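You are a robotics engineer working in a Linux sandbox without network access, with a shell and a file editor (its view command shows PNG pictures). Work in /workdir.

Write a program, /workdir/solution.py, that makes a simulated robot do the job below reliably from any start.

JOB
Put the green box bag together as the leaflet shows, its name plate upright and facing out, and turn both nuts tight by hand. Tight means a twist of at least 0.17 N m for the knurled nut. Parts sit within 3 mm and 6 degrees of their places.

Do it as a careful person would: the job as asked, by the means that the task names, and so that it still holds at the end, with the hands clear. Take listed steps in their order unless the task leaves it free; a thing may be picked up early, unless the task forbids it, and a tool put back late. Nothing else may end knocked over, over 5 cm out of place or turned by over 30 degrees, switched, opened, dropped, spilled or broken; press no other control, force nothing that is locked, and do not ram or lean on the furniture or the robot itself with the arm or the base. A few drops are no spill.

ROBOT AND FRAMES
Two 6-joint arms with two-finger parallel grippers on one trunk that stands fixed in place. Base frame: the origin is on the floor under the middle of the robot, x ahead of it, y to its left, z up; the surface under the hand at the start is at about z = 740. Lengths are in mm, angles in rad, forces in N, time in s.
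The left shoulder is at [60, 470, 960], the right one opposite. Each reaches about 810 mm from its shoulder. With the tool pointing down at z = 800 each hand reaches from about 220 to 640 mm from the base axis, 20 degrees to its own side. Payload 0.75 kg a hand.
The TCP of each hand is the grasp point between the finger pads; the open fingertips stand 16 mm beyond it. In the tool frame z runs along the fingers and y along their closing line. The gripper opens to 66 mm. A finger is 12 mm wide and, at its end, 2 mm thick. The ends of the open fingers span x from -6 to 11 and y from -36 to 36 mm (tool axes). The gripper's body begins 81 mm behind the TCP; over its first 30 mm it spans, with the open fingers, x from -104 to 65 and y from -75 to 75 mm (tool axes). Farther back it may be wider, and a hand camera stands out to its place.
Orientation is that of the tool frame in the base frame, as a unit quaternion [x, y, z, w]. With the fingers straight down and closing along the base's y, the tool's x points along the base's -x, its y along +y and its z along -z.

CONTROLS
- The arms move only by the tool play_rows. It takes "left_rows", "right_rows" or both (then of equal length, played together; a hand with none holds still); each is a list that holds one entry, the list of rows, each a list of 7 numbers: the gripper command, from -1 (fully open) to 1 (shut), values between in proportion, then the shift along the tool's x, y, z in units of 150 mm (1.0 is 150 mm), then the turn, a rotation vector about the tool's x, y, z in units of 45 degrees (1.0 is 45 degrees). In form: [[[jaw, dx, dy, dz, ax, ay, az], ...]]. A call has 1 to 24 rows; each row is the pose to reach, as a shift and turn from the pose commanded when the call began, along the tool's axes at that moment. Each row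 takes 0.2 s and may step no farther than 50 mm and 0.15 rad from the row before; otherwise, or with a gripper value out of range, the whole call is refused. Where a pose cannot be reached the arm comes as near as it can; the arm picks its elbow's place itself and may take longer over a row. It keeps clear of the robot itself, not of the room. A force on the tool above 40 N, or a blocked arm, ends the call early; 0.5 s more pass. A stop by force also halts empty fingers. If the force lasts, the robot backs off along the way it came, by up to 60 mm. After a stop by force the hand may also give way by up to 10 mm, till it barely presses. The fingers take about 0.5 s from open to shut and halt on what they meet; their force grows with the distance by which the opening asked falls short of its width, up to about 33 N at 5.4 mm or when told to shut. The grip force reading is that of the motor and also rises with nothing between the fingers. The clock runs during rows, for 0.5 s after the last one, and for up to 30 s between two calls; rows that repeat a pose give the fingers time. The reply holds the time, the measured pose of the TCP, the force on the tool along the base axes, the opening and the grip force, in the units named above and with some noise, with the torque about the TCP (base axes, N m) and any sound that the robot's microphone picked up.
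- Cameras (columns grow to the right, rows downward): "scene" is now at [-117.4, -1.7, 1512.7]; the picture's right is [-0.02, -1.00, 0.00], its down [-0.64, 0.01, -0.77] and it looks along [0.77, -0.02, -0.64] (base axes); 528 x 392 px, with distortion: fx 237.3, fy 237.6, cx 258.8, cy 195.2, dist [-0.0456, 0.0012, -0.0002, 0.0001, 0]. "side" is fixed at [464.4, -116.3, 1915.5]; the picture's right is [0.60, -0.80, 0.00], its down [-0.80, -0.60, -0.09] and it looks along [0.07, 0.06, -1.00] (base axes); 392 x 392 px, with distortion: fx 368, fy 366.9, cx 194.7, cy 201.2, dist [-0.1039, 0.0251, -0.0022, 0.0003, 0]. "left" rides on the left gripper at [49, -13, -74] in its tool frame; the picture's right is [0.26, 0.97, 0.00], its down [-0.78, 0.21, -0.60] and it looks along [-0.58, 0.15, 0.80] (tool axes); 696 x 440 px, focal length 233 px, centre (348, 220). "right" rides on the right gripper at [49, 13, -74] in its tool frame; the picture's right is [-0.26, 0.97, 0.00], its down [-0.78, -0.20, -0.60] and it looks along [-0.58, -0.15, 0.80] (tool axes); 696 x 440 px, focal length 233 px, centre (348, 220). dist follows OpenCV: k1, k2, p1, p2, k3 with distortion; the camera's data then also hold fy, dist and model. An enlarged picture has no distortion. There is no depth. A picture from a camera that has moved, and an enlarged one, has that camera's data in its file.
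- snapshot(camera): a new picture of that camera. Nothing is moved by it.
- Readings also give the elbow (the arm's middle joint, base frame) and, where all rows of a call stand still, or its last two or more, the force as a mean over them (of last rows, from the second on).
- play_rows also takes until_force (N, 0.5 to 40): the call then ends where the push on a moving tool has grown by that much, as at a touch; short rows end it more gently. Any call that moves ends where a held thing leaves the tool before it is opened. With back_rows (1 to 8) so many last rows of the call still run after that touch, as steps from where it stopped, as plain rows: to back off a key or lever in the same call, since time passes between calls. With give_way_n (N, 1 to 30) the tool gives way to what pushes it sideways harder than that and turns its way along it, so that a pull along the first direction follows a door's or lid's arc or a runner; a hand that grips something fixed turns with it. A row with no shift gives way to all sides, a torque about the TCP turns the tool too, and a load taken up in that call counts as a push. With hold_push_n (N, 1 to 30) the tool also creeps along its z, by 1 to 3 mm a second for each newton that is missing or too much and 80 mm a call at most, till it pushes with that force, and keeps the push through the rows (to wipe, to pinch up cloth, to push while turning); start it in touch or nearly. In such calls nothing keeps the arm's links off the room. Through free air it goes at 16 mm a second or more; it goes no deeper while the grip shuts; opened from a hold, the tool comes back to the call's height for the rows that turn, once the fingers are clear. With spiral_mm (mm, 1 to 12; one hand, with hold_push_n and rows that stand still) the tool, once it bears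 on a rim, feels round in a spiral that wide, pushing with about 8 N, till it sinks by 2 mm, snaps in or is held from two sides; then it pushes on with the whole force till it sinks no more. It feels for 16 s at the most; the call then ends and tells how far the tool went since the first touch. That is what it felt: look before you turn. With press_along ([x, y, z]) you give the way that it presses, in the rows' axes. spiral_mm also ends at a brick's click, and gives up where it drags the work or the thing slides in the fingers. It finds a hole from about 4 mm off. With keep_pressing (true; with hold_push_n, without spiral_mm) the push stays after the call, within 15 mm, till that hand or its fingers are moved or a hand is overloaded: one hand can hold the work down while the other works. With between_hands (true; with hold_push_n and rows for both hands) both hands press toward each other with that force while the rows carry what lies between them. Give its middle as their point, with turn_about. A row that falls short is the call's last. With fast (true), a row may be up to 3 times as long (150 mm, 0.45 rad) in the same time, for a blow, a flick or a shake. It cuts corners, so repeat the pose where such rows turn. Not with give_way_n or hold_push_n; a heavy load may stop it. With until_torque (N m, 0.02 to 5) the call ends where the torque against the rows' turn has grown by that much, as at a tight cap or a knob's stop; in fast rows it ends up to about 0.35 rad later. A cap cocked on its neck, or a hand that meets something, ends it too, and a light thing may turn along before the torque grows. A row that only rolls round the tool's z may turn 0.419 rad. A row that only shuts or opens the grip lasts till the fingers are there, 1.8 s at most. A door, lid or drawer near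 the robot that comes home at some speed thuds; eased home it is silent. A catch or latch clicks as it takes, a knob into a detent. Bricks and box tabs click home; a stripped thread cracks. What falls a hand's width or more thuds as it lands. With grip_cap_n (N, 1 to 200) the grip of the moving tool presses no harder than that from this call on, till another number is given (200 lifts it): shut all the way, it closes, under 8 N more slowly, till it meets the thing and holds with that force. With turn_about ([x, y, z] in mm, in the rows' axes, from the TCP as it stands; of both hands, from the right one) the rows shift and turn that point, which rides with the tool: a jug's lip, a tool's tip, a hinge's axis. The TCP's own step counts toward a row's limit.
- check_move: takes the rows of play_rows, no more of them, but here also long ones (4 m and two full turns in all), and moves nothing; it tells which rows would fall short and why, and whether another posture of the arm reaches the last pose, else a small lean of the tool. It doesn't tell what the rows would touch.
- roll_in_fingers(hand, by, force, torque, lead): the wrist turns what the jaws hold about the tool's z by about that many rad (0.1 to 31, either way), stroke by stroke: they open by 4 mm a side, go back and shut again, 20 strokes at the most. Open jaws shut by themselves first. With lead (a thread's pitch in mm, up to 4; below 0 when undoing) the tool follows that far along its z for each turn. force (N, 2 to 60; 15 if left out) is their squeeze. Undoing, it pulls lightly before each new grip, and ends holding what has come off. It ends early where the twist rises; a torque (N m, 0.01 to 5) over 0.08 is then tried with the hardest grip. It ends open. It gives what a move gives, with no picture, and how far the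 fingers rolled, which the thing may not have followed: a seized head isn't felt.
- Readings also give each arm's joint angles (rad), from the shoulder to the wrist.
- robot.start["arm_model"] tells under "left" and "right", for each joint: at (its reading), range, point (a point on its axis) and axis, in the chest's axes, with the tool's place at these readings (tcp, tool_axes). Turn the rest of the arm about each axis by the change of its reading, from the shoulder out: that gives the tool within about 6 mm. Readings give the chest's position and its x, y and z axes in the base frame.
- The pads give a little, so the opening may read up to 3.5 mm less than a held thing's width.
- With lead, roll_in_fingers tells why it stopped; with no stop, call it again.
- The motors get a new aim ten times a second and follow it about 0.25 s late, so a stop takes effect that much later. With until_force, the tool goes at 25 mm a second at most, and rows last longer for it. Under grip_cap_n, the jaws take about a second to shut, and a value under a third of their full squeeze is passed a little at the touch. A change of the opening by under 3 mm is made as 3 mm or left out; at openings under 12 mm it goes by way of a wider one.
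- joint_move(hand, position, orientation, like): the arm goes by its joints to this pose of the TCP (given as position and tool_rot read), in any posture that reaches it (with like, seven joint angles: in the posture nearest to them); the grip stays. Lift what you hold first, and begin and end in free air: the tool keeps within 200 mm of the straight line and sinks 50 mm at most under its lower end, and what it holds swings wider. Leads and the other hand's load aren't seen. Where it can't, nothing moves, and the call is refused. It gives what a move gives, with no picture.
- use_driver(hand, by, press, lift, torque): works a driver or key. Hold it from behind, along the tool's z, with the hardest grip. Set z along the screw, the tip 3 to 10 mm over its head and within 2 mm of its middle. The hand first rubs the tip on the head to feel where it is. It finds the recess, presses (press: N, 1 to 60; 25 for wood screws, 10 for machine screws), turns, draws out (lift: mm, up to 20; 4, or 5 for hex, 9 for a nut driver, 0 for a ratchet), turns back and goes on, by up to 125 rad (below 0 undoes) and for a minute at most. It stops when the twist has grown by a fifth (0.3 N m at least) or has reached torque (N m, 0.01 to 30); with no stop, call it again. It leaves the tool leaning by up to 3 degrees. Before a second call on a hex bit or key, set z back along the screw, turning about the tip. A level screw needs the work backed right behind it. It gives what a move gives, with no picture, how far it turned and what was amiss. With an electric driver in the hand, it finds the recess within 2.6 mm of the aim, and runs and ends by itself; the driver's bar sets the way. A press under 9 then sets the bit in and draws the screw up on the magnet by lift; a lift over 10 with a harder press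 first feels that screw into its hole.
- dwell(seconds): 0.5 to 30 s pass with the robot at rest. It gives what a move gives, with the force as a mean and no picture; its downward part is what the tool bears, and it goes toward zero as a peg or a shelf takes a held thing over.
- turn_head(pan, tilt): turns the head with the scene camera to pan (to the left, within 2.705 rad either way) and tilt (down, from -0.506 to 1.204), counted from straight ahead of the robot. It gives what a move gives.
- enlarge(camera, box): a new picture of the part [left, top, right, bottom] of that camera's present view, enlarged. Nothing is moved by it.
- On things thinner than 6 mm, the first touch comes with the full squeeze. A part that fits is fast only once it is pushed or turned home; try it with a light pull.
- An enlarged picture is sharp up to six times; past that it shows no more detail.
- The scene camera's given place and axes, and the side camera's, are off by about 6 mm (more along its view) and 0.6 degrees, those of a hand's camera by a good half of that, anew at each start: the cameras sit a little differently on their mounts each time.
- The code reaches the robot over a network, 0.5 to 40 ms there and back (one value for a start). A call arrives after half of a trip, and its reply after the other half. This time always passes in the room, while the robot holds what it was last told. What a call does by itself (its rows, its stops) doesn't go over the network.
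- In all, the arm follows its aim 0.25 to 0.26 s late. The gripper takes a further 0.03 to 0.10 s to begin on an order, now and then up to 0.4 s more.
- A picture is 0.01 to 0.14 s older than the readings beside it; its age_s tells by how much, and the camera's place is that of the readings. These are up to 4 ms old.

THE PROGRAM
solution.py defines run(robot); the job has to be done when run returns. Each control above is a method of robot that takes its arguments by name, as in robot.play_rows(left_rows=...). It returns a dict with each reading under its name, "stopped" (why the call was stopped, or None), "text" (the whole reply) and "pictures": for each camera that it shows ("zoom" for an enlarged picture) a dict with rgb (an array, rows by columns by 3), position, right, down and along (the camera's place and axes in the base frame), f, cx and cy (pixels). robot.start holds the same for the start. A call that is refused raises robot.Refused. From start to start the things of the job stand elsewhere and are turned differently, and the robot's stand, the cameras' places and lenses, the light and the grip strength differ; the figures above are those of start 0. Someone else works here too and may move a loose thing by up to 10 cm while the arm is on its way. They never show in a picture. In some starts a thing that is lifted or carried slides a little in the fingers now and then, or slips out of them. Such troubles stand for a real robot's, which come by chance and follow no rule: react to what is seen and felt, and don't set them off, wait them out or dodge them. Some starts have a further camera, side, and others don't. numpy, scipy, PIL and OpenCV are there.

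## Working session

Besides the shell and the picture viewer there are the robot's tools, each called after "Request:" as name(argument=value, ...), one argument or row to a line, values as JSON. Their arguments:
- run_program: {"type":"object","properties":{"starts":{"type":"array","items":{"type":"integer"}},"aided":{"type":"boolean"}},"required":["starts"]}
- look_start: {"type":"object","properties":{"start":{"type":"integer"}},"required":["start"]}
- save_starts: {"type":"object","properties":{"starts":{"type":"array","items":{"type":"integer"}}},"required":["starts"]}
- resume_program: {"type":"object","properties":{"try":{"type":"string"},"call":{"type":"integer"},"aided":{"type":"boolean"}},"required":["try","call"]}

Start 0 reads:
clock: 0.0
left_position: [312.1, 165.6, 1045.1]
left_tool_rot: [0.002, 1.0, 0.005, -0.005]
left_ft_force: [-0.4, -0.2, 0.0]
left_moment: [-0.01, -0.01, -0.03]
left_finger_gap: 66.0
left_grip_force: 0.1
left_joint angles: [0.878, 0.131, 0.0, 1.456, 0.002, 1.571, 0.874]
left_elbow: [123.0, 394.0, 1250.0]
right_position: [270.9, -100.0, 1056.1]
right_tool_rot: [-0.002, 1.0, -0.006, -0.004]
right_ft_force: [-1.0, -0.6, -0.3]
right_moment: [-0.02, 0.03, 0.02]
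right_finger_gap: 66.0
right_grip_force: 0.0
right_joint angles: [1.052, 0.243, 0.0, 1.265, 0.002, 1.649, 1.047]
right_elbow: [124.1, -357.0, 1237.1]
chest position: [-0.1, 0.1, 959.9]
chest axes: [[1.0, -0.0002, 0.0], [0.0002, 1.0, 0.0], [0.0, 0.0, 1.0]]
head pan, tilt: [-0.019, 0.696]
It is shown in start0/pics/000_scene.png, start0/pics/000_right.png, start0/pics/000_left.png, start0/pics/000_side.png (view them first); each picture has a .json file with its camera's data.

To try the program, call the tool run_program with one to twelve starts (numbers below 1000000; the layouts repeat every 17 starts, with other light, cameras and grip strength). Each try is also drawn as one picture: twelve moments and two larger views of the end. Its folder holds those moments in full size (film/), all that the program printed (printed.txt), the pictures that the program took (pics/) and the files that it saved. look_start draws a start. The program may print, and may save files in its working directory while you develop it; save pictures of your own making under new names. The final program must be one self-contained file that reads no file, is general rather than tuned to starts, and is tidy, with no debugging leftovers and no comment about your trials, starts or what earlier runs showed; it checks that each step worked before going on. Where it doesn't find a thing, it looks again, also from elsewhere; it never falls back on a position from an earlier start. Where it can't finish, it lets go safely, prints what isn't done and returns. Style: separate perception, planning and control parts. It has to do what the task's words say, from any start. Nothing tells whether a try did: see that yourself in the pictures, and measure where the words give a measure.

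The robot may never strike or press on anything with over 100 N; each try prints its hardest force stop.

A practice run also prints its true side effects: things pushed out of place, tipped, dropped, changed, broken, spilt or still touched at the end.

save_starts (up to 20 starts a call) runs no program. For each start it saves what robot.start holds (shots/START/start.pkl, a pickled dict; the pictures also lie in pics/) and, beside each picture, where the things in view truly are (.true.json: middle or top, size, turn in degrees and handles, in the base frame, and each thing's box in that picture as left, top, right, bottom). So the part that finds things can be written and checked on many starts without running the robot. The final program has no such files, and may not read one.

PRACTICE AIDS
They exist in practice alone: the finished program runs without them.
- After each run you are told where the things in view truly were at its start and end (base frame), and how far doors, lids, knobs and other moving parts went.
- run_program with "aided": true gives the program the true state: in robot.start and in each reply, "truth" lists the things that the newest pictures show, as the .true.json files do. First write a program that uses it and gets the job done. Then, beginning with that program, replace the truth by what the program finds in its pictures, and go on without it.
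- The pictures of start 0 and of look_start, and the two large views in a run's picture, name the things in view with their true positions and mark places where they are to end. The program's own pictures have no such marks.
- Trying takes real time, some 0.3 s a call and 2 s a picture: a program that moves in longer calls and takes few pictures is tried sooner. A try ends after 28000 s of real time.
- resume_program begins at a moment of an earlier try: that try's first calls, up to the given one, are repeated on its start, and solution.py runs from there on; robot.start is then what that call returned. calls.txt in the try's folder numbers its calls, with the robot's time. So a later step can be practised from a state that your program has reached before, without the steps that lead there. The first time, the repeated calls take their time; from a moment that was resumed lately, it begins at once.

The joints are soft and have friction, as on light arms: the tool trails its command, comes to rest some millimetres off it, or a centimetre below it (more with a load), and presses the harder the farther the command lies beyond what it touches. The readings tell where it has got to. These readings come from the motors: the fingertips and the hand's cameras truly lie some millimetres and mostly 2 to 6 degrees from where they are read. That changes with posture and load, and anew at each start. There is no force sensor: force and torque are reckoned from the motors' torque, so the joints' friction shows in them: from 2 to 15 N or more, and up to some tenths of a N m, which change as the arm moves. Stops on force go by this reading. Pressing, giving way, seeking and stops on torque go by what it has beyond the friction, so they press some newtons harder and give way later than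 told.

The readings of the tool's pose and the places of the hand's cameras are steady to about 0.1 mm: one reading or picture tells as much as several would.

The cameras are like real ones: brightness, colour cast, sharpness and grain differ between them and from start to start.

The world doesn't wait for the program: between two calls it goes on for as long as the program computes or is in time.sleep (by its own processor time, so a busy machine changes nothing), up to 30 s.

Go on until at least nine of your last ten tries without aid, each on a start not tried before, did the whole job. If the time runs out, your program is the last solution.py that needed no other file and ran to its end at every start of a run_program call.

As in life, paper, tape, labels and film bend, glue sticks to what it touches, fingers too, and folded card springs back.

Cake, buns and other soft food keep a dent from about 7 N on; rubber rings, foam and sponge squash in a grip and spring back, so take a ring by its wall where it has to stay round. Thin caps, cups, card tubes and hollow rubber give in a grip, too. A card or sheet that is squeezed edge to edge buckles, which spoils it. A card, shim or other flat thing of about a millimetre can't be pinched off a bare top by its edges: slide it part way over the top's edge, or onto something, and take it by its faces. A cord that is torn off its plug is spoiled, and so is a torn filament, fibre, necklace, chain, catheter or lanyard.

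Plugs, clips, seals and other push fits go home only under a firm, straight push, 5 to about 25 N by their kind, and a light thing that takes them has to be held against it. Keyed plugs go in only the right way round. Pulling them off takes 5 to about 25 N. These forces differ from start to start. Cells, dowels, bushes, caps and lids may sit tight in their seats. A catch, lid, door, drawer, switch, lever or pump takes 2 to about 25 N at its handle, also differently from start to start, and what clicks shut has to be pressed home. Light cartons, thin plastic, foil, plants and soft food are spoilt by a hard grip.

```bash
cd /workdir; ls -laR . | head -50; for f in start0/pics/*.json; do echo $f; cat $f; echo; done; nproc; free -g; python3 -V
```

```text
.:
total 16
drwxr-xr-x  4 agent agent 4096 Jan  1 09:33 .
drwxr-xr-x 22 root  root  4096 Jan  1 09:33 ..
drwxr-xr-x  2 agent agent 4096 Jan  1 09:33 pics
drwxr-xr-x  3 agent agent 4096 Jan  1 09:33 start0

./pics:
total 8
drwxr-xr-x 2 agent agent 4096 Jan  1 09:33 .
drwxr-xr-x 4 agent agent 4096 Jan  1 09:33 ..

./start0:
total 12
drwxr-xr-x 3 agent agent 4096 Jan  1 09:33 .
drwxr-xr-x 4 agent agent 4096 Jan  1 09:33 ..
drwxr-xr-x 2 agent agent 4096 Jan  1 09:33 pics

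./start0/pics:
total 1384
drwxr-xr-x 2 agent agent   4096 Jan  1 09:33 .
drwxr-xr-x 3 agent agent   4096 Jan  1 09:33 ..
-rw-r--r-- 1 agent agent    195 Jan  1  1970 000_left.json
-rw-r--r-- 1 agent agent 450514 Jan  1  1970 000_left.png
-rw-r--r-- 1 agent agent    196 Jan  1  1970 000_right.json
-rw-r--r-- 1 agent agent 351011 Jan  1  1970 000_right.png
-rw-r--r-- 1 agent agent    275 Jan  1  1970 000_scene.json
-rw-r--r-- 1 agent agent 321927 Jan  1  1970 000_scene.png
-rw-r--r-- 1 agent agent    275 Jan  1  1970 000_side.json
-rw-r--r-- 1 agent agent 263997 Jan  1  1970 000_side.png
start0/pics/000_left.json
{"position": [264.6, 152.5, 1119.1], "right": [-0.2529, 0.9674, 0.0143], "down": [0.7832, 0.1959, 0.5901], "along": [0.568, 0.1605, -0.8073], "f": 233.1, "cx": 348.0, "cy": 220.0, "age_s": 0.047}
start0/pics/000_right.json
{"position": [223.6, -86.4, 1130.2], "right": [0.2521, 0.9676, -0.0135], "down": [0.7816, -0.1954, 0.5924], "along": [0.5706, -0.16, -0.8055], "f": 233.1, "cx": 348.0, "cy": 220.0, "age_s": 0.036}
start0/pics/000_scene.json
{"position": [-117.4, -1.7, 1512.7], "right": [-0.0196, -0.9998, 0.0], "down": [-0.6414, 0.0126, -0.7671], "along": [0.767, -0.0151, -0.6415], "f": 237.3, "cx": 258.8, "cy": 195.2, "fy": 237.6, "dist": [-0.0456, 0.0012, -0.0002, 0.0001, 0], "model": "radial", "age_s": 0.034}
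start0/pics/000_side.json
{"position": [464.4, -116.3, 1915.5], "right": [0.5993, -0.8006, 0.0], "down": [-0.7972, -0.5967, -0.0917], "along": [0.0734, 0.055, -0.9958], "f": 368.0, "cx": 194.7, "cy": 201.2, "fy": 366.9, "dist": [-0.1039, 0.0251, -0.0022, 0.0003, 0], "model": "radial", "age_s": 0.037}
2
               total        used        free      shared  buff/cache   available
Mem:               3           0           3           0           0           3
Swap:              0           0           0
Python 3.13.15
```

View /workdir/start0/pics/000_scene.png

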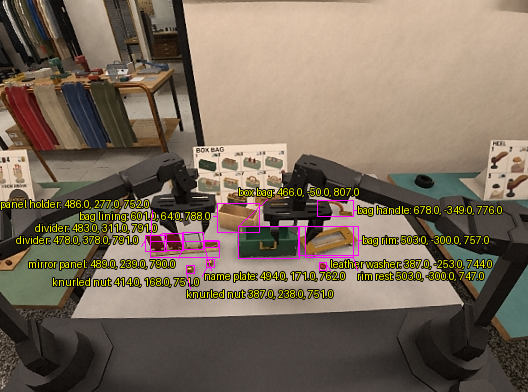

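View /workdir/start0/pics/000_right.png

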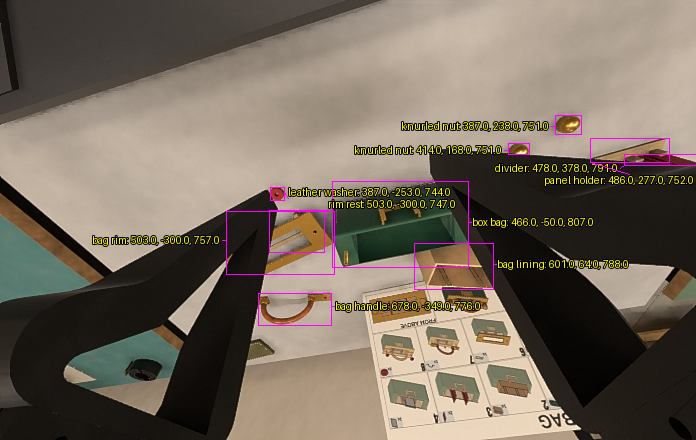

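View /workdir/start0/pics/000_left.png

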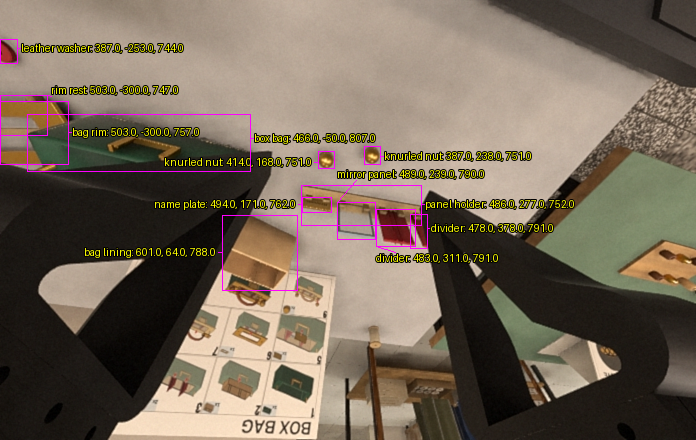

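View /workdir/start0/pics/000_side.png

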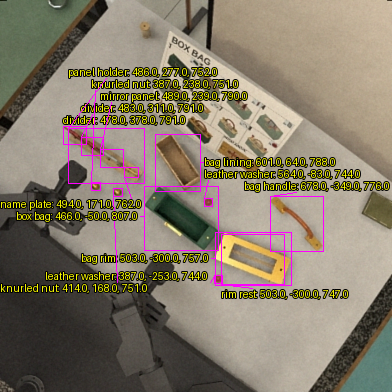

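Request:
save_starts(
  starts=[0,1,2,3,4,5,6,7,8,9,10,11,12,13,14,15,16],
)

```text
shots/0: start.pkl, pics/000_scene.true.json, pics/000_right.true.json, pics/000_left.true.json, pics/000_side.true.json
shots/1: start.pkl, pics/000_scene.true.json, pics/000_right.true.json, pics/000_left.true.json, pics/000_side.true.json
shots/2: start.pkl, pics/000_scene.true.json, pics/000_right.true.json, pics/000_left.true.json, pics/000_side.true.json
shots/3: start.pkl, pics/000_scene.true.json, pics/000_right.true.json, pics/000_left.true.json, pics/000_side.true.json
shots/4: start.pkl, pics/000_scene.true.json, pics/000_right.true.json, pics/000_left.true.json, pics/000_side.true.json
shots/5: start.pkl, pics/000_scene.true.json, pics/000_right.true.json, pics/000_left.true.json, pics/000_side.true.json
shots/6: start.pkl, pics/000_scene.true.json, pics/000_right.true.json, pics/000_left.true.json, pics/000_side.true.json
shots/7: start.pkl, pics/000_scene.true.json, pics/000_right.true.json, pics/000_left.true.json, pics/000_side.true.json
shots/8: start.pkl, pics/000_scene.true.json, pics/000_right.true.json, pics/000_left.true.json, pics/000_side.true.json
shots/9: start.pkl, pics/000_scene.true.json, pics/000_right.true.json, pics/000_left.true.json, pics/000_side.true.json
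shots/10: start.pkl, pics/000_scene.true.json, pics/000_right.true.json, pics/000_left.true.json, pics/000_side.true.json
shots/11: start.pkl, pics/000_scene.true.json, pics/000_right.true.json, pics/000_left.true.json, pics/000_side.true.json
shots/12: start.pkl, pics/000_scene.true.json, pics/000_right.true.json, pics/000_left.true.json, pics/000_side.true.json
shots/13: start.pkl, pics/000_scene.true.json, pics/000_right.true.json, pics/000_left.true.json, pics/000_side.true.json
shots/14: start.pkl, pics/000_scene.true.json, pics/000_right.true.json, pics/000_left.true.json, pics/000_side.true.json
shots/15: start.pkl, pics/000_scene.true.json, pics/000_right.true.json, pics/000_left.true.json, pics/000_side.true.json
shots/16: start.pkl, pics/000_scene.true.json, pics/000_right.true.json, pics/000_left.true.json, pics/000_side.true.json
```

```bash
cd /workdir; ls -R shots | head -40; cat shots/0/pics/*side*.true.json; python3 -c "
import pickle
d=pickle.load(open('shots/0/start.pkl','rb'))
for k,v in d.items():
    if k!='pictures': print(k,':',v)
print({k:list(v.keys()) for k,v in d['pictures'].items()})
"; pip list 2>/dev/null
```

```text
shots:
0
1
10
11
12
13
14
15
16
2
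3
4
5
6
7
8
9

shots/0:
pics
start.pkl

shots/0/pics:
000_left.json
000_left.png
000_left.true.json
000_right.json
000_right.png
000_right.true.json
000_scene.json
000_scene.png
000_scene.true.json
000_side.json
000_side.png
000_side.true.json

shots/1:
pics
start.pkl
{"time_s": 0.0, "things": [{"name": "bag lining", "centre": [601.0, 64.0, 788.0], "size": [159.0, 61.0, 96.0], "yaw": 71.0, "tilt": 0, "foot_top_z": [740.0, 835.0], "box": [155, 134, 200, 191]}, {"name": "divider", "centre": [478.0, 378.0, 791.0], "size": [54.0, 11.0, 90.0], "yaw": -86.0, "tilt": 0, "foot_top_z": [746.0, 836.0], "box": [63, 126, 86, 144]}, {"name": "divider", "centre": [483.0, 311.0, 791.0], "size": [54.0, 11.0, 90.0], "yaw": -86.0, "tilt": 0, "foot_top_z": [746.0, 836.0], "box": [81, 137, 103, 155]}, {"name": "mirror panel", "centre": [489.0, 239.0, 790.0], "size": [62.0, 5.0, 88.0], "yaw": -86.0, "tilt": 0, "foot_top_z": [746.0, 834.0], "box": [100, 149, 123, 167]}, {"name": "name plate", "centre": [494.0, 171.0, 762.0], "size": [50.0, 4.0, 32.0], "yaw": -86.0, "tilt": 0, "foot_top_z": [746.0, 778.0], "box": [124, 167, 138, 177]}, {"name": "bag rim", "centre": [503.0, -300.0, 757.0], "size": [224.0, 88.0, 6.0], "yaw": -75.0, "tilt": 0, "foot_top_z": [754.0, 760.0], "box": [215, 232, 291, 285]}, {"name": "bag handle", "centre": [678.0, -349.0, 776.0], "size": [218.0, 26.0, 72.0], "yaw": 79.0, "tilt": 0, "foot_top_z": [740.0, 812.0], "box": [270, 196, 323, 251]}, {"name": "leather washer", "centre": [564.0, -83.0, 744.0], "size": [25.0, 25.0, 8.0], "yaw": -166.0, "tilt": 0, "foot_top_z": [740.0, 748.0], "box": [204, 198, 212, 206]}, {"name": "leather washer", "centre": [387.0, -253.0, 744.0], "size": [25.0, 25.0, 8.0], "yaw": 99.0, "tilt": 0, "foot_top_z": [740.0, 748.0], "box": [214, 275,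 222, 283]}, {"name": "knurled nut", "centre": [414.0, 168.0, 751.0], "size": [25.0, 25.0, 23.0], "yaw": 87.0, "tilt": 0, "foot_top_z": [740.0, 763.0], "box": [113, 188, 122, 196]}, {"name": "knurled nut", "centre": [387.0, 238.0, 751.0], "size": [25.0, 25.0, 23.0], "yaw": 168.0, "tilt": 0, "foot_top_z": [740.0, 763.0], "box": [91, 182, 100, 190]}, {"name": "box bag", "centre": [466.0, -50.0, 807.0], "size": [220.0, 80.0, 134.0], "yaw": -90.0, "tilt": 0, "foot_top_z": [740.0, 874.0], "box": [144, 186, 218, 250]}, {"name": "panel holder", "centre": [486.0, 277.0, 752.0], "size": [270.0, 44.0, 24.0], "yaw": -86.0, "tilt": 0, "foot_top_z": [740.0, 764.0], "box": [68, 128, 144, 183]}, {"name": "rim rest", "centre": [503.0, -300.0, 747.0], "size": [172.0, 100.0, 14.0], "yaw": -75.0, "tilt": 0, "foot_top_z": [740.0, 754.0], "box": [221, 234, 284, 284]}]}stopped : None
text : clock: 0.0
left_position: [312.1, 165.6, 1045.1]
left_tool_rot: [0.002, 1.0, 0.005, -0.005]
left_ft_force: [-0.4, -0.2, 0.0]
left_moment: [-0.01, -0.01, -0.03]
left_finger_gap: 66.0
left_grip_force: 0.1
left_joint angles: [0.878, 0.131, 0.0, 1.456, 0.002, 1.571, 0.874]
left_elbow: [123.0, 394.0, 1250.0]
right_position: [270.9, -100.0, 1056.1]
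right_tool_rot: [-0.002, 1.0, -0.006, -0.004]
right_ft_force: [-1.0, -0.6, -0.3]
right_moment: [-0.02, 0.03, 0.02]
right_finger_gap: 66.0
right_grip_force: 0.0
right_joint angles: [1.052, 0.243, 0.0, 1.265, 0.002, 1.649, 1.047]
right_elbow: [124.1, -357.0, 1237.1]
chest position: [-0.1, 0.1, 959.9]
chest axes: [[1.0, -0.0002, 0.0], [0.0002, 1.0, 0.0], [0.0, 0.0, 1.0]]
head pan, tilt: [-0.019, 0.696]
clock : 0.0
left_position : [312.1, 165.6, 1045.1]
left_tool_rot : [0.002, 1.0, 0.005, -0.005]
left_ft_force : [-0.4, -0.2, 0.0]
left_moment : [-0.01, -0.01, -0.03]
left_finger_gap : 66.0
left_grip_force : 0.1
left_joint angles : [0.878, 0.131, 0.0, 1.456, 0.002, 1.571, 0.874]
left_elbow : [123.0, 394.0, 1250.0]
right_position : [270.9, -100.0, 1056.1]
right_tool_rot : [-0.002, 1.0, -0.006, -0.004]
right_ft_force : [-1.0, -0.6, -0.3]
right_moment : [-0.02, 0.03, 0.02]
right_finger_gap : 66.0
right_grip_force : 0.0
right_joint angles : [1.052, 0.243, 0.0, 1.265, 0.002, 1.649, 1.047]
right_elbow : [124.1, -357.0, 1237.1]
chest position : [-0.1, 0.1, 959.9]
chest axes : [[1.0, -0.0002, 0.0], [0.0002, 1.0, 0.0], [0.0, 0.0, 1.0]]
head pan, tilt : [-0.019, 0.696]
arm_model : {'left': {'at': [0.87808, 0.1309, 0.0, 1.45578, 0.00244, 1.5708, 0.87389], 'range': [[-3.05433, 3.05433], [-1.81514, 1.22173], [0.0, 0.0], [0.03491, 3.10669], [-3.05433, 3.05433], [-1.8326, 2.19911], [-3.05433, 3.05433]], 'point': [[60.0, 470.0, -48.0], [60.0, 470.0, 0.0], [60.0, 470.0, 0.0], [122.7, 394.4, 289.7], [250.4, 240.5, 286.5], [314.3, 163.6, 284.9], [313.0, 164.7, 180.1]], 'axis': [[0.0, 0.0, -1.0], [0.7695, 0.6386, 0.0], [0.0, 0.0, 0.0], [0.7695, 0.6386, 0.0], [-0.6385, 0.7694, 0.0159], [0.7695, 0.6386, -0.0024], [0.0121, -0.0108, 0.9999]], 'slides': [False, False, False, False, False, False, False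], 'tcp': [311.9, 165.7, 85.2], 'tool_axes': [[-0.9999, 0.0034, 0.0113], [0.0035, 0.9999, 0.0107], [-0.0113, 0.0107, -0.9999]]}, 'right': {'at': [1.05226, 0.2419, 0.0, 1.26606, 0.00122, 1.64934, 1.04772], 'range': [[-3.05433, 3.05433], [-1.81514, 1.22173], [0.0, 0.0], [0.03491, 3.10669], [-3.05433, 3.05433], [-1.8326, 2.19911], [-3.05433, 3.05433]], 'point': [[60.0, -470.0, -48.1], [60.0, -470.0, 0.0], [60.0, -470.0, 0.0], [124.3, -357.3, 277.0], [223.2, -184.0, 289.5], [272.7, -97.3, 295.8], [271.7, -98.7, 191.1]], 'axis': [[0.0, 0.0, 1.0], [-0.8686, 0.4956, 0.0], [0.0, 0.0, 0.0], [-0.8686, 0.4956, 0.0], [0.4946, 0.8669, 0.0627], [-0.8686, 0.4955, 0.0012], [-0.0089, -0.013, -0.9999]], 'slides': [False, False, False, False, False, False, False], 'tcp': [271.0, -99.9, 96.1], 'tool_axes': [[-1.0, -0.0038, 0.0081], [-0.0039, 0.9999, -0.013], [-0.0081, -0.013, -0.9999]]}}
{'scene': ['position', 'right', 'down', 'along', 'f', 'cx', 'cy', 'fy', 'dist', 'model', 'age_s', 'rgb'], 'right': ['position', 'right', 'down', 'along', 'f', 'cx', 'cy', 'age_s', 'rgb'], 'left': ['position', 'right', 'down', 'along', 'f', 'cx', 'cy', 'age_s', 'rgb'], 'side': ['position', 'right', 'down', 'along', 'f', 'cx', 'cy', 'fy', 'dist', 'model', 'age_s', 'rgb']}
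```

```bash
cd /workdir; python3 -c "
import json,glob,pickle
for s in range(17):
    print('---',s)
    T={}
    for f in glob.glob(f'shots/{s}/pics/*.true.json'):
        for t in json.load(open(f))['things']:
            T[(t['name'],tuple(t['centre']))]=t
    d=pickle.load(open(f'shots/{s}/start.pkl','rb'))
    print(d['chest position'],d['left_position'],d['right_position'],d['head pan, tilt'])
    for k in sorted(T):
        t=T[k]; print('  ',t['name'],t['centre'],t['size'],t['yaw'],t['tilt'],{a:b for a,b in t.items() if a not in('name','centre','size','yaw','tilt','box','foot_top_z')} or '')
"; python3 -c "
import importlib
for m in 'numpy scipy PIL cv2 matplotlib skimage sklearn torch numba mujoco'.split():
    try: print(m, importlib.import_module(m).__version__)
    except Exception as e: print(m,'no')
"; which gcc g++
```

```text
--- 0
[-0.1, 0.1, 959.9] [312.1, 165.6, 1045.1] [270.9, -100.0, 1056.1] [-0.019, 0.696]
   bag handle [678.0, -349.0, 776.0] [218.0, 26.0, 72.0] 79.0 0 
   bag lining [601.0, 64.0, 788.0] [159.0, 61.0, 96.0] 71.0 0 
   bag rim [503.0, -300.0, 757.0] [224.0, 88.0, 6.0] -75.0 0 
   box bag [466.0, -50.0, 807.0] [220.0, 80.0, 134.0] -90.0 0 
   divider [478.0, 378.0, 791.0] [54.0, 11.0, 90.0] -86.0 0 
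   divider [483.0, 311.0, 791.0] [54.0, 11.0, 90.0] -86.0 0 
   knurled nut [387.0, 238.0, 751.0] [25.0, 25.0, 23.0] 168.0 0 
   knurled nut [414.0, 168.0, 751.0] [25.0, 25.0, 23.0] 87.0 0 
   leather washer [387.0, -253.0, 744.0] [25.0, 25.0, 8.0] 99.0 0 
   leather washer [564.0, -83.0, 744.0] [25.0, 25.0, 8.0] -166.0 0 
   mirror panel [489.0, 239.0, 790.0] [62.0, 5.0, 88.0] -86.0 0 
   name plate [494.0, 171.0, 762.0] [50.0, 4.0, 32.0] -86.0 0 
   panel holder [486.0, 277.0, 752.0] [270.0, 44.0, 24.0] -86.0 0 
   rim rest [503.0, -300.0, 747.0] [172.0, 100.0, 14.0] -75.0 0 
--- 1
[0.1, 0.1, 959.9] [329.6, 126.7, 1036.3] [332.8, -116.9, 1044.2] [-0.199, 1.033]
   bag handle [596.0, -385.0, 776.0] [218.0, 26.0, 72.0] -54.0 0 
   bag lining [583.0, 114.0, 788.0] [159.0, 61.0, 96.0] -83.0 0 
   bag rim [448.0, -338.0, 757.0] [224.0, 88.0, 6.0] -90.0 0 
   box bag [466.0, -50.0, 807.0] [220.0, 80.0, 134.0] -90.0 0 
   divider [462.0, 305.0, 791.0] [54.0, 11.0, 90.0] -100.0 0 
   divider [475.0, 372.0, 791.0] [54.0, 11.0, 90.0] -100.0 0 
   knurled nut [254.0, 134.0, 751.0] [25.0, 25.0, 23.0] 4.0 0 
   knurled nut [329.0, 106.0, 751.0] [25.0, 25.0, 23.0] -43.0 0 
   leather washer [280.0, -220.0, 744.0] [25.0, 25.0, 8.0] -94.0 0 
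   leather washer [655.0, -176.0, 744.0] [25.0, 25.0, 8.0] -83.0 0 
   mirror panel [449.0, 234.0, 790.0] [62.0, 5.0, 88.0] -100.0 0 
   name plate [437.0, 167.0, 762.0] [50.0, 4.0, 32.0] -100.0 0 
   panel holder [456.0, 272.0, 752.0] [270.0, 44.0, 24.0] -100.0 0 
   rim rest [448.0, -338.0, 747.0] [172.0, 100.0, 14.0] -90.0 0 
--- 2
[-0.0, 0.1, 959.9] [310.9, 168.4, 1085.2] [339.2, -93.8, 993.5] [-0.159, 0.716]
   bag handle [654.0, -138.0, 776.0] [218.0, 26.0, 72.0] 94.0 0 
   bag lining [588.0, 159.0, 788.0] [159.0, 61.0, 96.0] 85.0 0 
   bag rim [414.0, -318.0, 757.0] [224.0, 88.0, 6.0] -67.0 0 
   box bag [466.0, -50.0, 807.0] [220.0, 80.0, 134.0] -90.0 0 
   divider [454.0, 291.0, 791.0] [54.0, 11.0, 90.0] -93.0 0 
   divider [457.0, 359.0, 791.0] [54.0, 11.0, 90.0] -93.0 0 
   knurled nut [343.0, 99.0, 751.0] [25.0, 25.0, 23.0] -4.0 0 
   knurled nut [383.0, -4.0, 751.0] [25.0, 25.0, 23.0] -18.0 0 
   leather washer [533.0, -350.0, 744.0] [25.0, 25.0, 8.0] -54.0 0 
   leather washer [620.0, -328.0, 744.0] [25.0, 25.0, 8.0] 160.0 0 
   mirror panel [451.0, 219.0, 790.0] [62.0, 5.0, 88.0] -93.0 0 
   name plate [448.0, 151.0, 762.0] [50.0, 4.0, 32.0] -93.0 0 
   panel holder [453.0, 257.0, 752.0] [270.0, 44.0, 24.0] -93.0 0 
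   rim rest [414.0, -318.0, 747.0] [172.0, 100.0, 14.0] -67.0 0 
--- 3
[-0.1, -0.1, 960.0] [364.7, 204.0, 1034.3] [380.3, -170.4, 993.6] [-0.065, 0.773]
   bag handle [563.0, -286.0, 776.0] [218.0, 26.0, 72.0] -86.0 0 
   bag lining [599.0, 172.0, 788.0] [159.0, 61.0, 96.0] 144.0 0 
   bag rim [416.0, -352.0, 757.0] [224.0, 88.0, 6.0] -104.0 0 
   box bag [466.0, -100.0, 807.0] [220.0, 80.0, 134.0] -90.0 0 
   divider [393.0, 278.0, 791.0] [54.0, 11.0, 90.0] -83.0 0 
   divider [401.0, 211.0, 791.0] [54.0, 11.0, 90.0] -83.0 0 
   knurled nut [263.0, -13.0, 751.0] [25.0, 25.0, 23.0] 49.0 0 
   knurled nut [317.0, 200.0, 751.0] [25.0, 25.0, 23.0] 123.0 0 
   leather washer [319.0, -195.0, 744.0] [25.0, 25.0, 8.0] 73.0 0 
   leather washer [622.0, -232.0, 744.0] [25.0, 25.0, 8.0] 41.0 0 
   mirror panel [410.0, 140.0, 790.0] [62.0, 5.0, 88.0] -83.0 0 
   name plate [419.0, 72.0, 762.0] [50.0, 4.0, 32.0] -83.0 0 
   panel holder [406.0, 177.0, 752.0] [270.0, 44.0, 24.0] -83.0 0 
   rim rest [416.0, -352.0, 747.0] [172.0, 100.0, 14.0] -104.0 0 
--- 4
[0.1, 0.0, 959.9] [432.8, 323.7, 1026.1] [281.6, -61.5, 1057.3] [-0.119, 0.829]
   bag handle [701.0, -203.0, 776.0] [218.0, 26.0, 72.0] 84.0 0 
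   bag lining [594.0, 210.0, 788.0] [159.0, 61.0, 96.0] 16.0 0 
   bag rim [566.0, -291.0, 757.0] [224.0, 88.0, 6.0] -75.0 0 
   box bag [466.0, 0.0, 807.0] [220.0, 80.0, 134.0] -90.0 0 
   divider [457.0, 327.0, 791.0] [54.0, 11.0, 90.0] -98.0 0 
   divider [466.0, 395.0, 791.0] [54.0, 11.0, 90.0] -98.0 0 
   knurled nut [261.0, 43.0, 751.0] [25.0, 25.0, 23.0] 165.0 0 
   knurled nut [263.0, 230.0, 751.0] [25.0, 25.0, 23.0] 172.0 0 
   leather washer [548.0, -98.0, 744.0] [25.0, 25.0, 8.0] 128.0 0 
   leather washer [565.0, 55.0, 744.0] [25.0, 25.0, 8.0] -76.0 0 
   mirror panel [447.0, 256.0, 790.0] [62.0, 5.0, 88.0] -98.0 0 
   name plate [437.0, 189.0, 762.0] [50.0, 4.0, 32.0] -98.0 0 
   panel holder [452.0, 294.0, 752.0] [270.0, 44.0, 24.0] -98.0 0 
--- 5
[0.0, 0.1, 959.9] [342.9, 239.2, 1083.5] [384.5, -628.4, 982.3] [0.227, 0.805]
   bag handle [618.0, -158.0, 776.0] [218.0, 26.0, 72.0] -79.0 0 
   bag lining [608.0, 251.0, 788.0] [159.0, 61.0, 96.0] 93.0 0 
   bag rim [485.0, -254.0, 757.0] [224.0, 88.0, 6.0] -107.0 0 
   box bag [466.0, 50.0, 807.0] [220.0, 80.0, 134.0] -90.0 0 
   divider [469.0, 488.0, 791.0] [54.0, 11.0, 90.0] -82.0 0 
   divider [478.0, 421.0, 791.0] [54.0, 11.0, 90.0] -82.0 0 
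   knurled nut [328.0, 242.0, 751.0] [25.0, 25.0, 23.0] -159.0 0 
   knurled nut [481.0, 215.0, 751.0] [25.0, 25.0, 23.0] 162.0 0 
   leather washer [557.0, -4.0, 744.0] [25.0, 25.0, 8.0] -163.0 0 
   leather washer [685.0, -225.0, 744.0] [25.0, 25.0, 8.0] -77.0 0 
   mirror panel [488.0, 350.0, 790.0] [62.0, 5.0, 88.0] -82.0 0 
   name plate [497.0, 282.0, 762.0] [50.0, 4.0, 32.0] -82.0 0 
   panel holder [483.0, 387.0, 752.0] [270.0, 44.0, 24.0] -82.0 0 
--- 6
[0.0, -0.1, 960.2] [307.4, 175.1, 1090.2] [279.6, -70.6, 1071.9] [0.112, 0.833]
   bag handle [286.0, -89.0, 776.0] [218.0, 26.0, 72.0] -87.0 0 
   bag lining [600.0, 43.0, 788.0] [159.0, 61.0, 96.0] -101.0 0 
   bag rim [526.0, -354.0, 757.0] [224.0, 88.0, 6.0] -86.0 0 
   box bag [466.0, -50.0, 807.0] [220.0, 80.0, 134.0] -90.0 0 
   divider [537.0, 314.0, 791.0] [54.0, 11.0, 90.0] -101.0 0 
   divider [550.0, 381.0, 791.0] [54.0, 11.0, 90.0] -101.0 0 
   knurled nut [365.0, 197.0, 751.0] [25.0, 25.0, 23.0] -173.0 0 
   knurled nut [380.0, -74.0, 751.0] [25.0, 25.0, 23.0] 72.0 0 
   leather washer [379.0, -247.0, 744.0] [25.0, 25.0, 8.0] 67.0 0 
   leather washer [642.0, -166.0, 744.0] [25.0, 25.0, 8.0] 48.0 0 
   mirror panel [524.0, 243.0, 790.0] [62.0, 5.0, 88.0] -101.0 0 
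   name plate [512.0, 176.0, 762.0] [50.0, 4.0, 32.0] -101.0 0 
   panel holder [531.0, 281.0, 752.0] [270.0, 44.0, 24.0] -101.0 0 
--- 7
[-0.1, 0.1, 959.9] [375.0, 182.7, 994.0] [336.4, -105.7, 1036.4] [-0.009, 0.92]
   bag handle [684.0, -414.0, 776.0] [218.0, 26.0, 72.0] 132.0 0 
   bag lining [291.0, 301.0, 788.0] [159.0, 61.0, 96.0] 169.0 0 
   bag rim [373.0, -364.0, 757.0] [224.0, 88.0, 6.0] -88.0 0 
   box bag [466.0, -100.0, 807.0] [220.0, 80.0, 134.0] -90.0 0 
   divider [560.0, 205.0, 791.0] [54.0, 11.0, 90.0] -99.0 0 
   divider [571.0, 272.0, 791.0] [54.0, 11.0, 90.0] -99.0 0 
   knurled nut [331.0, -49.0, 751.0] [25.0, 25.0, 23.0] 102.0 0 
   knurled nut [445.0, 186.0, 751.0] [25.0, 25.0, 23.0] 162.0 0 
   leather washer [544.0, -190.0, 744.0] [25.0, 25.0, 8.0] -69.0 0 
   leather washer [646.0, -161.0, 744.0] [25.0, 25.0, 8.0] 144.0 0 
   mirror panel [549.0, 134.0, 790.0] [62.0, 5.0, 88.0] -99.0 0 
   name plate [539.0, 67.0, 762.0] [50.0, 4.0, 32.0] -99.0 0 
   panel holder [555.0, 171.0, 752.0] [270.0, 44.0, 24.0] -99.0 0 
   rim rest [373.0, -364.0, 747.0] [172.0, 100.0, 14.0] -88.0 0 
--- 8
[-0.1, 0.1, 959.9] [336.9, 104.4, 993.3] [410.6, -295.2, 1039.4] [-0.08, 0.887]
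   bag handle [610.0, -421.0, 776.0] [218.0, 26.0, 72.0] 89.0 0 
   bag lining [666.0, 189.0, 788.0] [159.0, 61.0, 96.0] 89.0 0 
   bag rim [468.0, -419.0, 757.0] [224.0, 88.0, 6.0] -64.0 0 
   box bag [466.0, -150.0, 807.0] [220.0, 80.0, 134.0] -90.0 0 
   divider [475.0, 174.0, 791.0] [54.0, 11.0, 90.0] -90.0 0 
   divider [475.0, 242.0, 791.0] [54.0, 11.0, 90.0] -90.0 0 
   knurled nut [353.0, 19.0, 751.0] [25.0, 25.0, 23.0] -105.0 0 
   knurled nut [421.0, 9.0, 751.0] [25.0, 25.0, 23.0] 5.0 0 
   leather washer [231.0, -283.0, 744.0] [25.0, 25.0, 8.0] -81.0 0 
   leather washer [379.0, -188.0, 744.0] [25.0, 25.0, 8.0] -98.0 0 
   mirror panel [475.0, 102.0, 790.0] [62.0, 5.0, 88.0] -90.0 0 
   name plate [475.0, 34.0, 762.0] [50.0, 4.0, 32.0] -90.0 0 
   panel holder [475.0, 140.0, 752.0] [270.0, 44.0, 24.0] -90.0 0 
   rim rest [468.0, -419.0, 747.0] [172.0, 100.0, 14.0] -64.0 0 
--- 9
[-0.1, 0.1, 960.1] [312.3, 165.9, 1053.8] [331.9, -118.7, 1017.5] [-0.082, 0.77]
   bag handle [644.0, -423.0, 776.0] [218.0, 26.0, 72.0] -163.0 0 
   bag lining [583.0, 89.0, 788.0] [159.0, 61.0, 96.0] 88.0 0 
   bag rim [410.0, -346.0, 757.0] [224.0, 88.0, 6.0] -98.0 0 
   box bag [466.0, -100.0, 807.0] [220.0, 80.0, 134.0] -90.0 0 
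   divider [485.0, 336.0, 791.0] [54.0, 11.0, 90.0] -86.0 0 
   divider [490.0, 268.0, 791.0] [54.0, 11.0, 90.0] -86.0 0 
   knurled nut [333.0, 175.0, 751.0] [25.0, 25.0, 23.0] 145.0 0 
   knurled nut [419.0, 167.0, 751.0] [25.0, 25.0, 23.0] 116.0 0 
   leather washer [390.0, -173.0, 744.0] [25.0, 25.0, 8.0] 104.0 0 
   leather washer [633.0, -89.0, 744.0] [25.0, 25.0, 8.0] -86.0 0 
   mirror panel [495.0, 196.0, 790.0] [62.0, 5.0, 88.0] -86.0 0 
   name plate [500.0, 128.0, 762.0] [50.0, 4.0, 32.0] -86.0 0 
   panel holder [492.0, 234.0, 752.0] [270.0, 44.0, 24.0] -86.0 0 
   rim rest [410.0, -346.0, 747.0] [172.0, 100.0, 14.0] -98.0 0 
--- 10
[-0.0, -0.0, 959.8] [315.9, 157.9, 1059.4] [277.7, -77.8, 1071.3] [-0.175, 0.754]
   bag handle [679.0, -149.0, 776.0] [218.0, 26.0, 72.0] -104.0 0 
   bag lining [644.0, 156.0, 788.0] [159.0, 61.0, 96.0] -78.0 0 
   bag rim [518.0, -327.0, 757.0] [224.0, 88.0, 6.0] -98.0 0 
   box bag [516.0, -50.0, 807.0] [220.0, 80.0, 134.0] -90.0 0 
   divider [519.0, 306.0, 791.0] [54.0, 11.0, 90.0] -104.0 0 
   divider [536.0, 371.0, 791.0] [54.0, 11.0, 90.0] -104.0 0 
   knurled nut [281.0, 201.0, 751.0] [25.0, 25.0, 23.0] 102.0 0 
   knurled nut [397.0, 160.0, 751.0] [25.0, 25.0, 23.0] -116.0 0 
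   leather washer [319.0, -112.0, 744.0] [25.0, 25.0, 8.0] -81.0 0 
   leather washer [390.0, -217.0, 744.0] [25.0, 25.0, 8.0] 101.0 0 
   mirror panel [501.0, 236.0, 790.0] [62.0, 5.0, 88.0] -104.0 0 
   name plate [484.0, 170.0, 762.0] [50.0, 4.0, 32.0] -104.0 0 
   panel holder [511.0, 273.0, 752.0] [270.0, 44.0, 24.0] -104.0 0 
--- 11
[0.1, -0.0, 959.9] [411.9, 220.5, 993.8] [324.4, -138.3, 993.8] [-0.002, 0.852]
   bag handle [710.0, -345.0, 776.0] [218.0, 26.0, 72.0] -108.0 0 
   bag lining [684.0, 226.0, 788.0] [159.0, 61.0, 96.0] -148.0 0 
   bag rim [540.0, -338.0, 757.0] [224.0, 88.0, 6.0] -96.0 0 
   box bag [516.0, -50.0, 807.0] [220.0, 80.0, 134.0] -90.0 0 
   divider [513.0, 377.0, 791.0] [54.0, 11.0, 90.0] -82.0 0 
   divider [522.0, 309.0, 791.0] [54.0, 11.0, 90.0] -82.0 0 
   knurled nut [324.0, 281.0, 751.0] [25.0, 25.0, 23.0] 122.0 0 
   knurled nut [332.0, 84.0, 751.0] [25.0, 25.0, 23.0] 61.0 0 
   leather washer [288.0, -291.0, 744.0] [25.0, 25.0, 8.0] -151.0 0 
   leather washer [655.0, -116.0, 744.0] [25.0, 25.0, 8.0] 101.0 0 
   mirror panel [531.0, 238.0, 790.0] [62.0, 5.0, 88.0] -82.0 0 
   name plate [540.0, 170.0, 762.0] [50.0, 4.0, 32.0] -82.0 0 
   panel holder [527.0, 276.0, 752.0] [270.0, 44.0, 24.0] -82.0 0 
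   rim rest [540.0, -338.0, 747.0] [172.0, 100.0, 14.0] -96.0 0 
--- 12
[0.1, 0.1, 959.9] [371.9, 293.1, 1101.1] [352.3, -16.2, 991.7] [-0.023, 1.011]
   bag handle [641.0, -137.0, 776.0] [218.0, 26.0, 72.0] -86.0 0 
   bag lining [593.0, 220.0, 788.0] [159.0, 61.0, 96.0] 95.0 0 
   bag rim [459.0, -259.0, 757.0] [224.0, 88.0, 6.0] -72.0 0 
   box bag [466.0, 50.0, 807.0] [220.0, 80.0, 134.0] -90.0 0 
   divider [442.0, 419.0, 791.0] [54.0, 11.0, 90.0] -75.0 0 
   divider [459.0, 353.0, 791.0] [54.0, 11.0, 90.0] -75.0 0 
   knurled nut [374.0, 199.0, 751.0] [25.0, 25.0, 23.0] -119.0 0 
   knurled nut [376.0, 138.0, 751.0] [25.0, 25.0, 23.0] -100.0 0 
   leather washer [294.0, -25.0, 744.0] [25.0, 25.0, 8.0] -69.0 0 
   leather washer [621.0, 94.0, 744.0] [25.0, 25.0, 8.0] -77.0 0 
   mirror panel [478.0, 283.0, 790.0] [62.0, 5.0, 88.0] -75.0 0 
   name plate [495.0, 218.0, 762.0] [50.0, 4.0, 32.0] -75.0 0 
   panel holder [468.0, 320.0, 752.0] [270.0, 44.0, 24.0] -75.0 0 
   rim rest [459.0, -259.0, 747.0] [172.0, 100.0, 14.0] -72.0 0 
--- 13
[-0.1, 0.1, 960.0] [306.4, 737.0, 1071.7] [333.3, -113.9, 1025.5] [-0.056, 1.014]
   bag handle [651.0, -321.0, 776.0] [218.0, 26.0, 72.0] -87.0 0 
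   bag lining [309.0, 310.0, 788.0] [159.0, 61.0, 96.0] -3.0 0 
   bag rim [552.0, -357.0, 757.0] [224.0, 88.0, 6.0] -87.0 0 
   box bag [516.0, -50.0, 807.0] [220.0, 80.0, 134.0] -90.0 0 
   divider [575.0, 312.0, 791.0] [54.0, 11.0, 90.0] -70.0 0 
   divider [599.0, 248.0, 791.0] [54.0, 11.0, 90.0] -70.0 0 
   knurled nut [233.0, 137.0, 751.0] [25.0, 25.0, 23.0] 117.0 0 
   knurled nut [453.0, 103.0, 751.0] [25.0, 25.0, 23.0] -84.0 0 
   leather washer [434.0, -185.0, 744.0] [25.0, 25.0, 8.0] -55.0 0 
   leather washer [444.0, -82.0, 744.0] [25.0, 25.0, 8.0] -18.0 0 
   mirror panel [624.0, 181.0, 790.0] [62.0, 5.0, 88.0] -70.0 0 
   name plate [648.0, 117.0, 762.0] [50.0, 4.0, 32.0] -70.0 0 
   rim rest [552.0, -357.0, 747.0] [172.0, 100.0, 14.0] -87.0 0 
--- 14
[-0.2, -0.1, 960.2] [331.1, 255.5, 1097.9] [350.3, -42.5, 1023.4] [0.152, 0.899]
   bag handle [493.0, -237.0, 776.0] [218.0, 26.0, 72.0] 59.0 0 
   bag lining [671.0, 134.0, 788.0] [159.0, 61.0, 96.0] -54.0 0 
   bag rim [665.0, -121.0, 757.0] [224.0, 88.0, 6.0] -71.0 0 
   box bag [516.0, 50.0, 807.0] [220.0, 80.0, 134.0] -90.0 0 
   divider [607.0, 408.0, 791.0] [54.0, 11.0, 90.0] -101.0 0 
   divider [620.0, 475.0, 791.0] [54.0, 11.0, 90.0] -101.0 0 
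   knurled nut [365.0, 130.0, 751.0] [25.0, 25.0, 23.0] 74.0 0 
   knurled nut [434.0, 414.0, 751.0] [25.0, 25.0, 23.0] -30.0 0 
   leather washer [327.0, -136.0, 744.0] [25.0, 25.0, 8.0] -129.0 0 
   leather washer [427.0, -32.0, 744.0] [25.0, 25.0, 8.0] 15.0 0 
   mirror panel [593.0, 337.0, 790.0] [62.0, 5.0, 88.0] -101.0 0 
   name plate [580.0, 271.0, 762.0] [50.0, 4.0, 32.0] -101.0 0 
   rim rest [665.0, -121.0, 747.0] [172.0, 100.0, 14.0] -71.0 0 
--- 15
[0.1, 0.1, 959.9] [333.3, 115.8, 1031.1] [310.8, -168.5, 1086.6] [-0.002, 0.841]
   bag handle [719.0, -292.0, 776.0] [218.0, 26.0, 72.0] 95.0 0 
   bag lining [662.0, 196.0, 788.0] [159.0, 61.0, 96.0] -114.0 0 
   bag rim [527.0, -430.0, 757.0] [224.0, 88.0, 6.0] -101.0 0 
   box bag [516.0, -150.0, 807.0] [220.0, 80.0, 134.0] -90.0 0 
   divider [522.0, 273.0, 791.0] [54.0, 11.0, 90.0] -89.0 0 
   divider [523.0, 205.0, 791.0] [54.0, 11.0, 90.0] -89.0 0 
   knurled nut [384.0, 9.0, 751.0] [25.0, 25.0, 23.0] -146.0 0 
   knurled nut [447.0, 30.0, 751.0] [25.0, 25.0, 23.0] 64.0 0 
   leather washer [415.0, -333.0, 744.0] [25.0, 25.0, 8.0] 83.0 0 
   leather washer [622.0, -272.0, 744.0] [25.0, 25.0, 8.0] 6.0 0 
   mirror panel [524.0, 133.0, 790.0] [62.0, 5.0, 88.0] -89.0 0 
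   name plate [525.0, 65.0, 762.0] [50.0, 4.0, 32.0] -89.0 0 
   panel holder [523.0, 171.0, 752.0] [270.0, 44.0, 24.0] -89.0 0 
--- 16
[-0.1, -0.1, 959.9] [314.3, 160.9, 1036.1] [337.0, -103.1, 992.7] [0.173, 0.979]
   bag handle [631.0, -224.0, 776.0] [218.0, 26.0, 72.0] -76.0 0 
   bag lining [606.0, 202.0, 788.0] [159.0, 61.0, 96.0] 175.0 0 
   bag rim [489.0, -264.0, 757.0] [224.0, 88.0, 6.0] -97.0 0 
   box bag [466.0, 0.0, 807.0] [220.0, 80.0, 134.0] -90.0 0 
   divider [414.0, 399.0, 791.0] [54.0, 11.0, 90.0] -75.0 0 
   divider [432.0, 334.0, 791.0] [54.0, 11.0, 90.0] -75.0 0 
   knurled nut [224.0, 231.0, 751.0] [25.0, 25.0, 23.0] -65.0 0 
   knurled nut [333.0, 264.0, 751.0] [25.0, 25.0, 23.0] -82.0 0 
   leather washer [231.0, -323.0, 744.0] [25.0, 25.0, 8.0] 149.0 0 
   leather washer [583.0, 71.0, 744.0] [25.0, 25.0, 8.0] -107.0 0 
   mirror panel [451.0, 264.0, 790.0] [62.0, 5.0, 88.0] -75.0 0 
   name plate [469.0, 199.0, 762.0] [50.0, 4.0, 32.0] -75.0 0 
   panel holder [441.0, 301.0, 752.0] [270.0, 44.0, 24.0] -75.0 0 
   rim rest [489.0, -264.0, 747.0] [172.0, 100.0, 14.0] -97.0 0 
numpy 2.3.5
scipy 1.16.1
PIL 12.3.0
cv2 4.12.0
matplotlib no
skimage no
sklearn no
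torch no
numba no
mujoco 3.10.0which: no gcc in (/usr/local/sbin:/usr/local/bin:/usr/sbin:/usr/bin:/sbin:/bin)
which: no g++ in (/usr/local/sbin:/usr/local/bin:/usr/sbin:/usr/bin:/sbin:/bin)
```

```bash
cd /workdir; cat > solution.py <<'E'
import numpy as np
def run(robot):
    print(dir(robot))
    r=robot.enlarge(camera='scene',box=[185,135,295,215])
    print(r['text'], {k:v for k,v in r['pictures']['zoom'].items() if k!='rgb'}, r['pictures']['zoom']['rgb'].shape)
    r=robot.enlarge(camera='right',box=[350,270,590,440])
    r=robot.enlarge(camera='left',box=[110,270,350,440])
    r=robot.enlarge(camera='right',box=[320,170,500,290])
    print(r['text'], {k:v for k,v in r['pictures']['zoom'].items() if k!='rgb'}, r['pictures']['zoom']['rgb'].shape)
    r=robot.enlarge(camera='side',box=[160,20,310,170])
    r=robot.enlarge(camera='side',box=[140,120,240,260])
    r=robot.play_rows(left_rows=[[[-1,0,0,-0.1,0,0,0]]])
    print(r['text'],r.keys(),r['pictures'].keys())
E
```

```text
(no output)
```

Request:
run_program(
  starts=[0],
  aided=true,
)

```text
start 0: the program ran to its end; ended at 1 s after 7 calls; force stops 0; side effects: none; picture: runs/002_start0/film.png
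truly, at the start (base frame, mm): bag lining middle [601.0, 64.0, 788.0], turned 71.0 degrees; divider middle [478.0, 378.0, 791.0], turned -86.0 degrees; divider middle [483.0, 311.0, 791.0], turned -86.0 degrees; mirror panel middle [489.0, 239.0, 790.0], turned -86.0 degrees; name plate middle [494.0, 171.0, 762.0], turned -86.0 degrees; bag rim middle [503.0, -300.0, 757.0], turned -75.0 degrees; bag handle middle [678.0, -349.0, 776.0], turned 79.0 degrees; leather washer middle [564.0, -83.0, 744.0], turned -166.0 degrees; leather washer middle [387.0, -253.0, 744.0], turned 99.0 degrees; knurled nut middle [414.0, 168.0, 751.0], turned 87.0 degrees; knurled nut middle [387.0, 238.0, 751.0], turned 168.0 degrees; box bag middle [466.0, -50.0, 807.0], turned -90.0 degrees; panel holder middle [486.0, 277.0, 752.0], turned -86.0 degrees; rim rest middle [503.0, -300.0, 747.0], turned -75.0 degrees
truly, at the end (base frame, mm): bag lining middle [601.0, 64.0, 788.0], turned 71.0 degrees; divider middle [478.0, 378.0, 791.0], turned -86.0 degrees; divider middle [483.0, 311.0, 791.0], turned -86.0 degrees; mirror panel middle [489.0, 239.0, 790.0], turned -86.0 degrees; name plate middle [494.0, 171.0, 762.0], turned -86.0 degrees; bag rim middle [503.0, -300.0, 757.0], turned -75.0 degrees; bag handle middle [678.0, -349.0, 776.0], turned 79.0 degrees; leather washer middle [564.0, -83.0, 744.0], turned -166.0 degrees; leather washer middle [387.0, -253.0, 744.0], turned 99.0 degrees; knurled nut middle [414.0, 168.0, 751.0], turned 87.0 degrees; knurled nut middle [387.0, 238.0, 751.0], turned 168.0 degrees; box bag middle [466.0, -50.0, 807.0], turned -90.0 degrees; panel holder middle [486.0, 277.0, 752.0], turned -86.0 degrees; rim rest middle [503.0, -300.0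, 747.0], turned -75.0 degrees
['Refused', '__class__', '__copy__', '__deepcopy__', '__delattr__', '__dict__', '__dir__', '__doc__', '__eq__', '__firstlineno__', '__format__', '__ge__', '__getattr__', '__getattribute__', '__getstate__', '__gt__', '__hash__', '__init__', '__init_subclass__', '__le__', '__lt__', '__module__', '__ne__', '__new__', '__reduce__', '__reduce_ex__', '__repr__', '__setattr__', '__sizeof__', '__static_attributes__', '__str__', '__subclasshook__', '__weakref__', '_answer', '_n', 'start']
4.77 times; it has an f, cx and cy of its own {'position': array([-117.4,   -1.7, 1512.7]), 'right': array([-0.0195, -0.9998,  0.    ]), 'down': array([-0.6414,  0.0125, -0.7671]), 'along': array([ 0.767 , -0.0149, -0.6415]), 'f': 1132.3, 'cx': 354.5, 'cy': 293.4, 'age_s': 0.028} (393, 528, 3)
3.67 times; it has an f, cx and cy of its own {'position': array([ 223.6,  -86.3, 1130.2]), 'right': array([ 0.2519,  0.9677, -0.0135]), 'down': array([ 0.7816, -0.1952,  0.5924]), 'along': array([ 0.5706, -0.1599, -0.8055]), 'f': 854.6, 'cx': 120.7, 'cy': 183.3, 'age_s': 0.02} (440, 696, 3)
clock: 1.0
left_position: [311.7, 166.0, 1057.8]
left_tool_rot: [0.002, 1.0, 0.005, -0.007]
left_ft_force: [-1.0, 2.5, -0.4]
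left_moment: [-0.09, -0.05, -0.03]
left_finger_gap: 66.0
left_grip_force: 0.0
left_joint angles: [0.878, 0.131, 0.0, 1.414, 0.003, 1.614, 0.873]
left_elbow: [122.9, 395.3, 1250.2]
right_position: [271.0, -100.0, 1056.1]
right_tool_rot: [-0.002, 1.0, -0.006, -0.004]
right_ft_force: [0.7, -0.1, 0.2]
right_moment: [0.01, -0.07, -0.04]
right_finger_gap: 66.0
right_grip_force: 0.1
right_joint angles: [1.052, 0.243, 0.0, 1.265, 0.002, 1.649, 1.047]
right_elbow: [124.1, -357.0, 1237.1]
left joints allow a turn about the tool's z of: [3.84, -2.094]
chest position: [-0.1, 0.1, 959.9]
chest axes: [[1.0, 0.0, 0.0], [0.0, 1.0, 0.0], [0.0, 0.0, 1.0]]
head pan, tilt: [-0.019, 0.696] dict_keys(['stopped', 'text', 'clock', 'left_position', 'left_tool_rot', 'left_ft_force', 'left_moment', 'left_finger_gap', 'left_grip_force', 'left_joint angles', 'left_elbow', 'right_position', 'right_tool_rot', 'right_ft_force', 'right_moment', 'right_finger_gap', 'right_grip_force', 'right_joint angles', 'right_elbow', "left joints allow a turn about the tool's z of", 'chest position', 'chest axes', 'head pan, tilt', 'truth', 'pictures']) dict_keys([])
```

```bash
cd /workdir; ls -R runs; cat runs/002_start0/calls.txt
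```

```text
runs:
002_start0

runs/002_start0:
calls.txt
film
film.png
pics
printed.txt
solution.py

runs/002_start0/film:
00_0s.png
01_0s.png
02_0s.png
03_0s.png
04_0s.png
05_0s.png
06_1s.png
07_1s.png
08_1s.png
09_1s.png
10_1s.png
11_1s.png

runs/002_start0/pics:
000_left.json
000_left.png
000_right.json
000_right.png
000_scene.json
000_scene.png
000_side.json
000_side.png
001_zoom.json
001_zoom.png
002_zoom.json
002_zoom.png
003_zoom.json
003_zoom.png
004_zoom.json
004_zoom.png
005_zoom.json
005_zoom.png
006_zoom.json
006_zoom.png
1 0.1 s enlarge
2 0.1 s enlarge
3 0.1 s enlarge
4 0.1 s enlarge
5 0.2 s enlarge
6 0.2 s enlarge
7 1.0 s play_rows
```

```bash
cd /workdir; python3 -c "
from PIL import Image
p='runs/002_start0/pics/'
a=Image.open(p+'002_zoom.png').rotate(180); a=a.resize((a.width*2,a.height*2),Image.LANCZOS); a.save('pics/a.png')
a=Image.open(p+'003_zoom.png').rotate(180); a=a.resize((a.width*2,a.height*2),Image.LANCZOS); a.save('pics/b.png')
a=Image.open(p+'001_zoom.png'); a=a.resize((a.width*2,a.height*2),Image.LANCZOS); a.save('pics/c.png')
"
```

```text
(no output)
```

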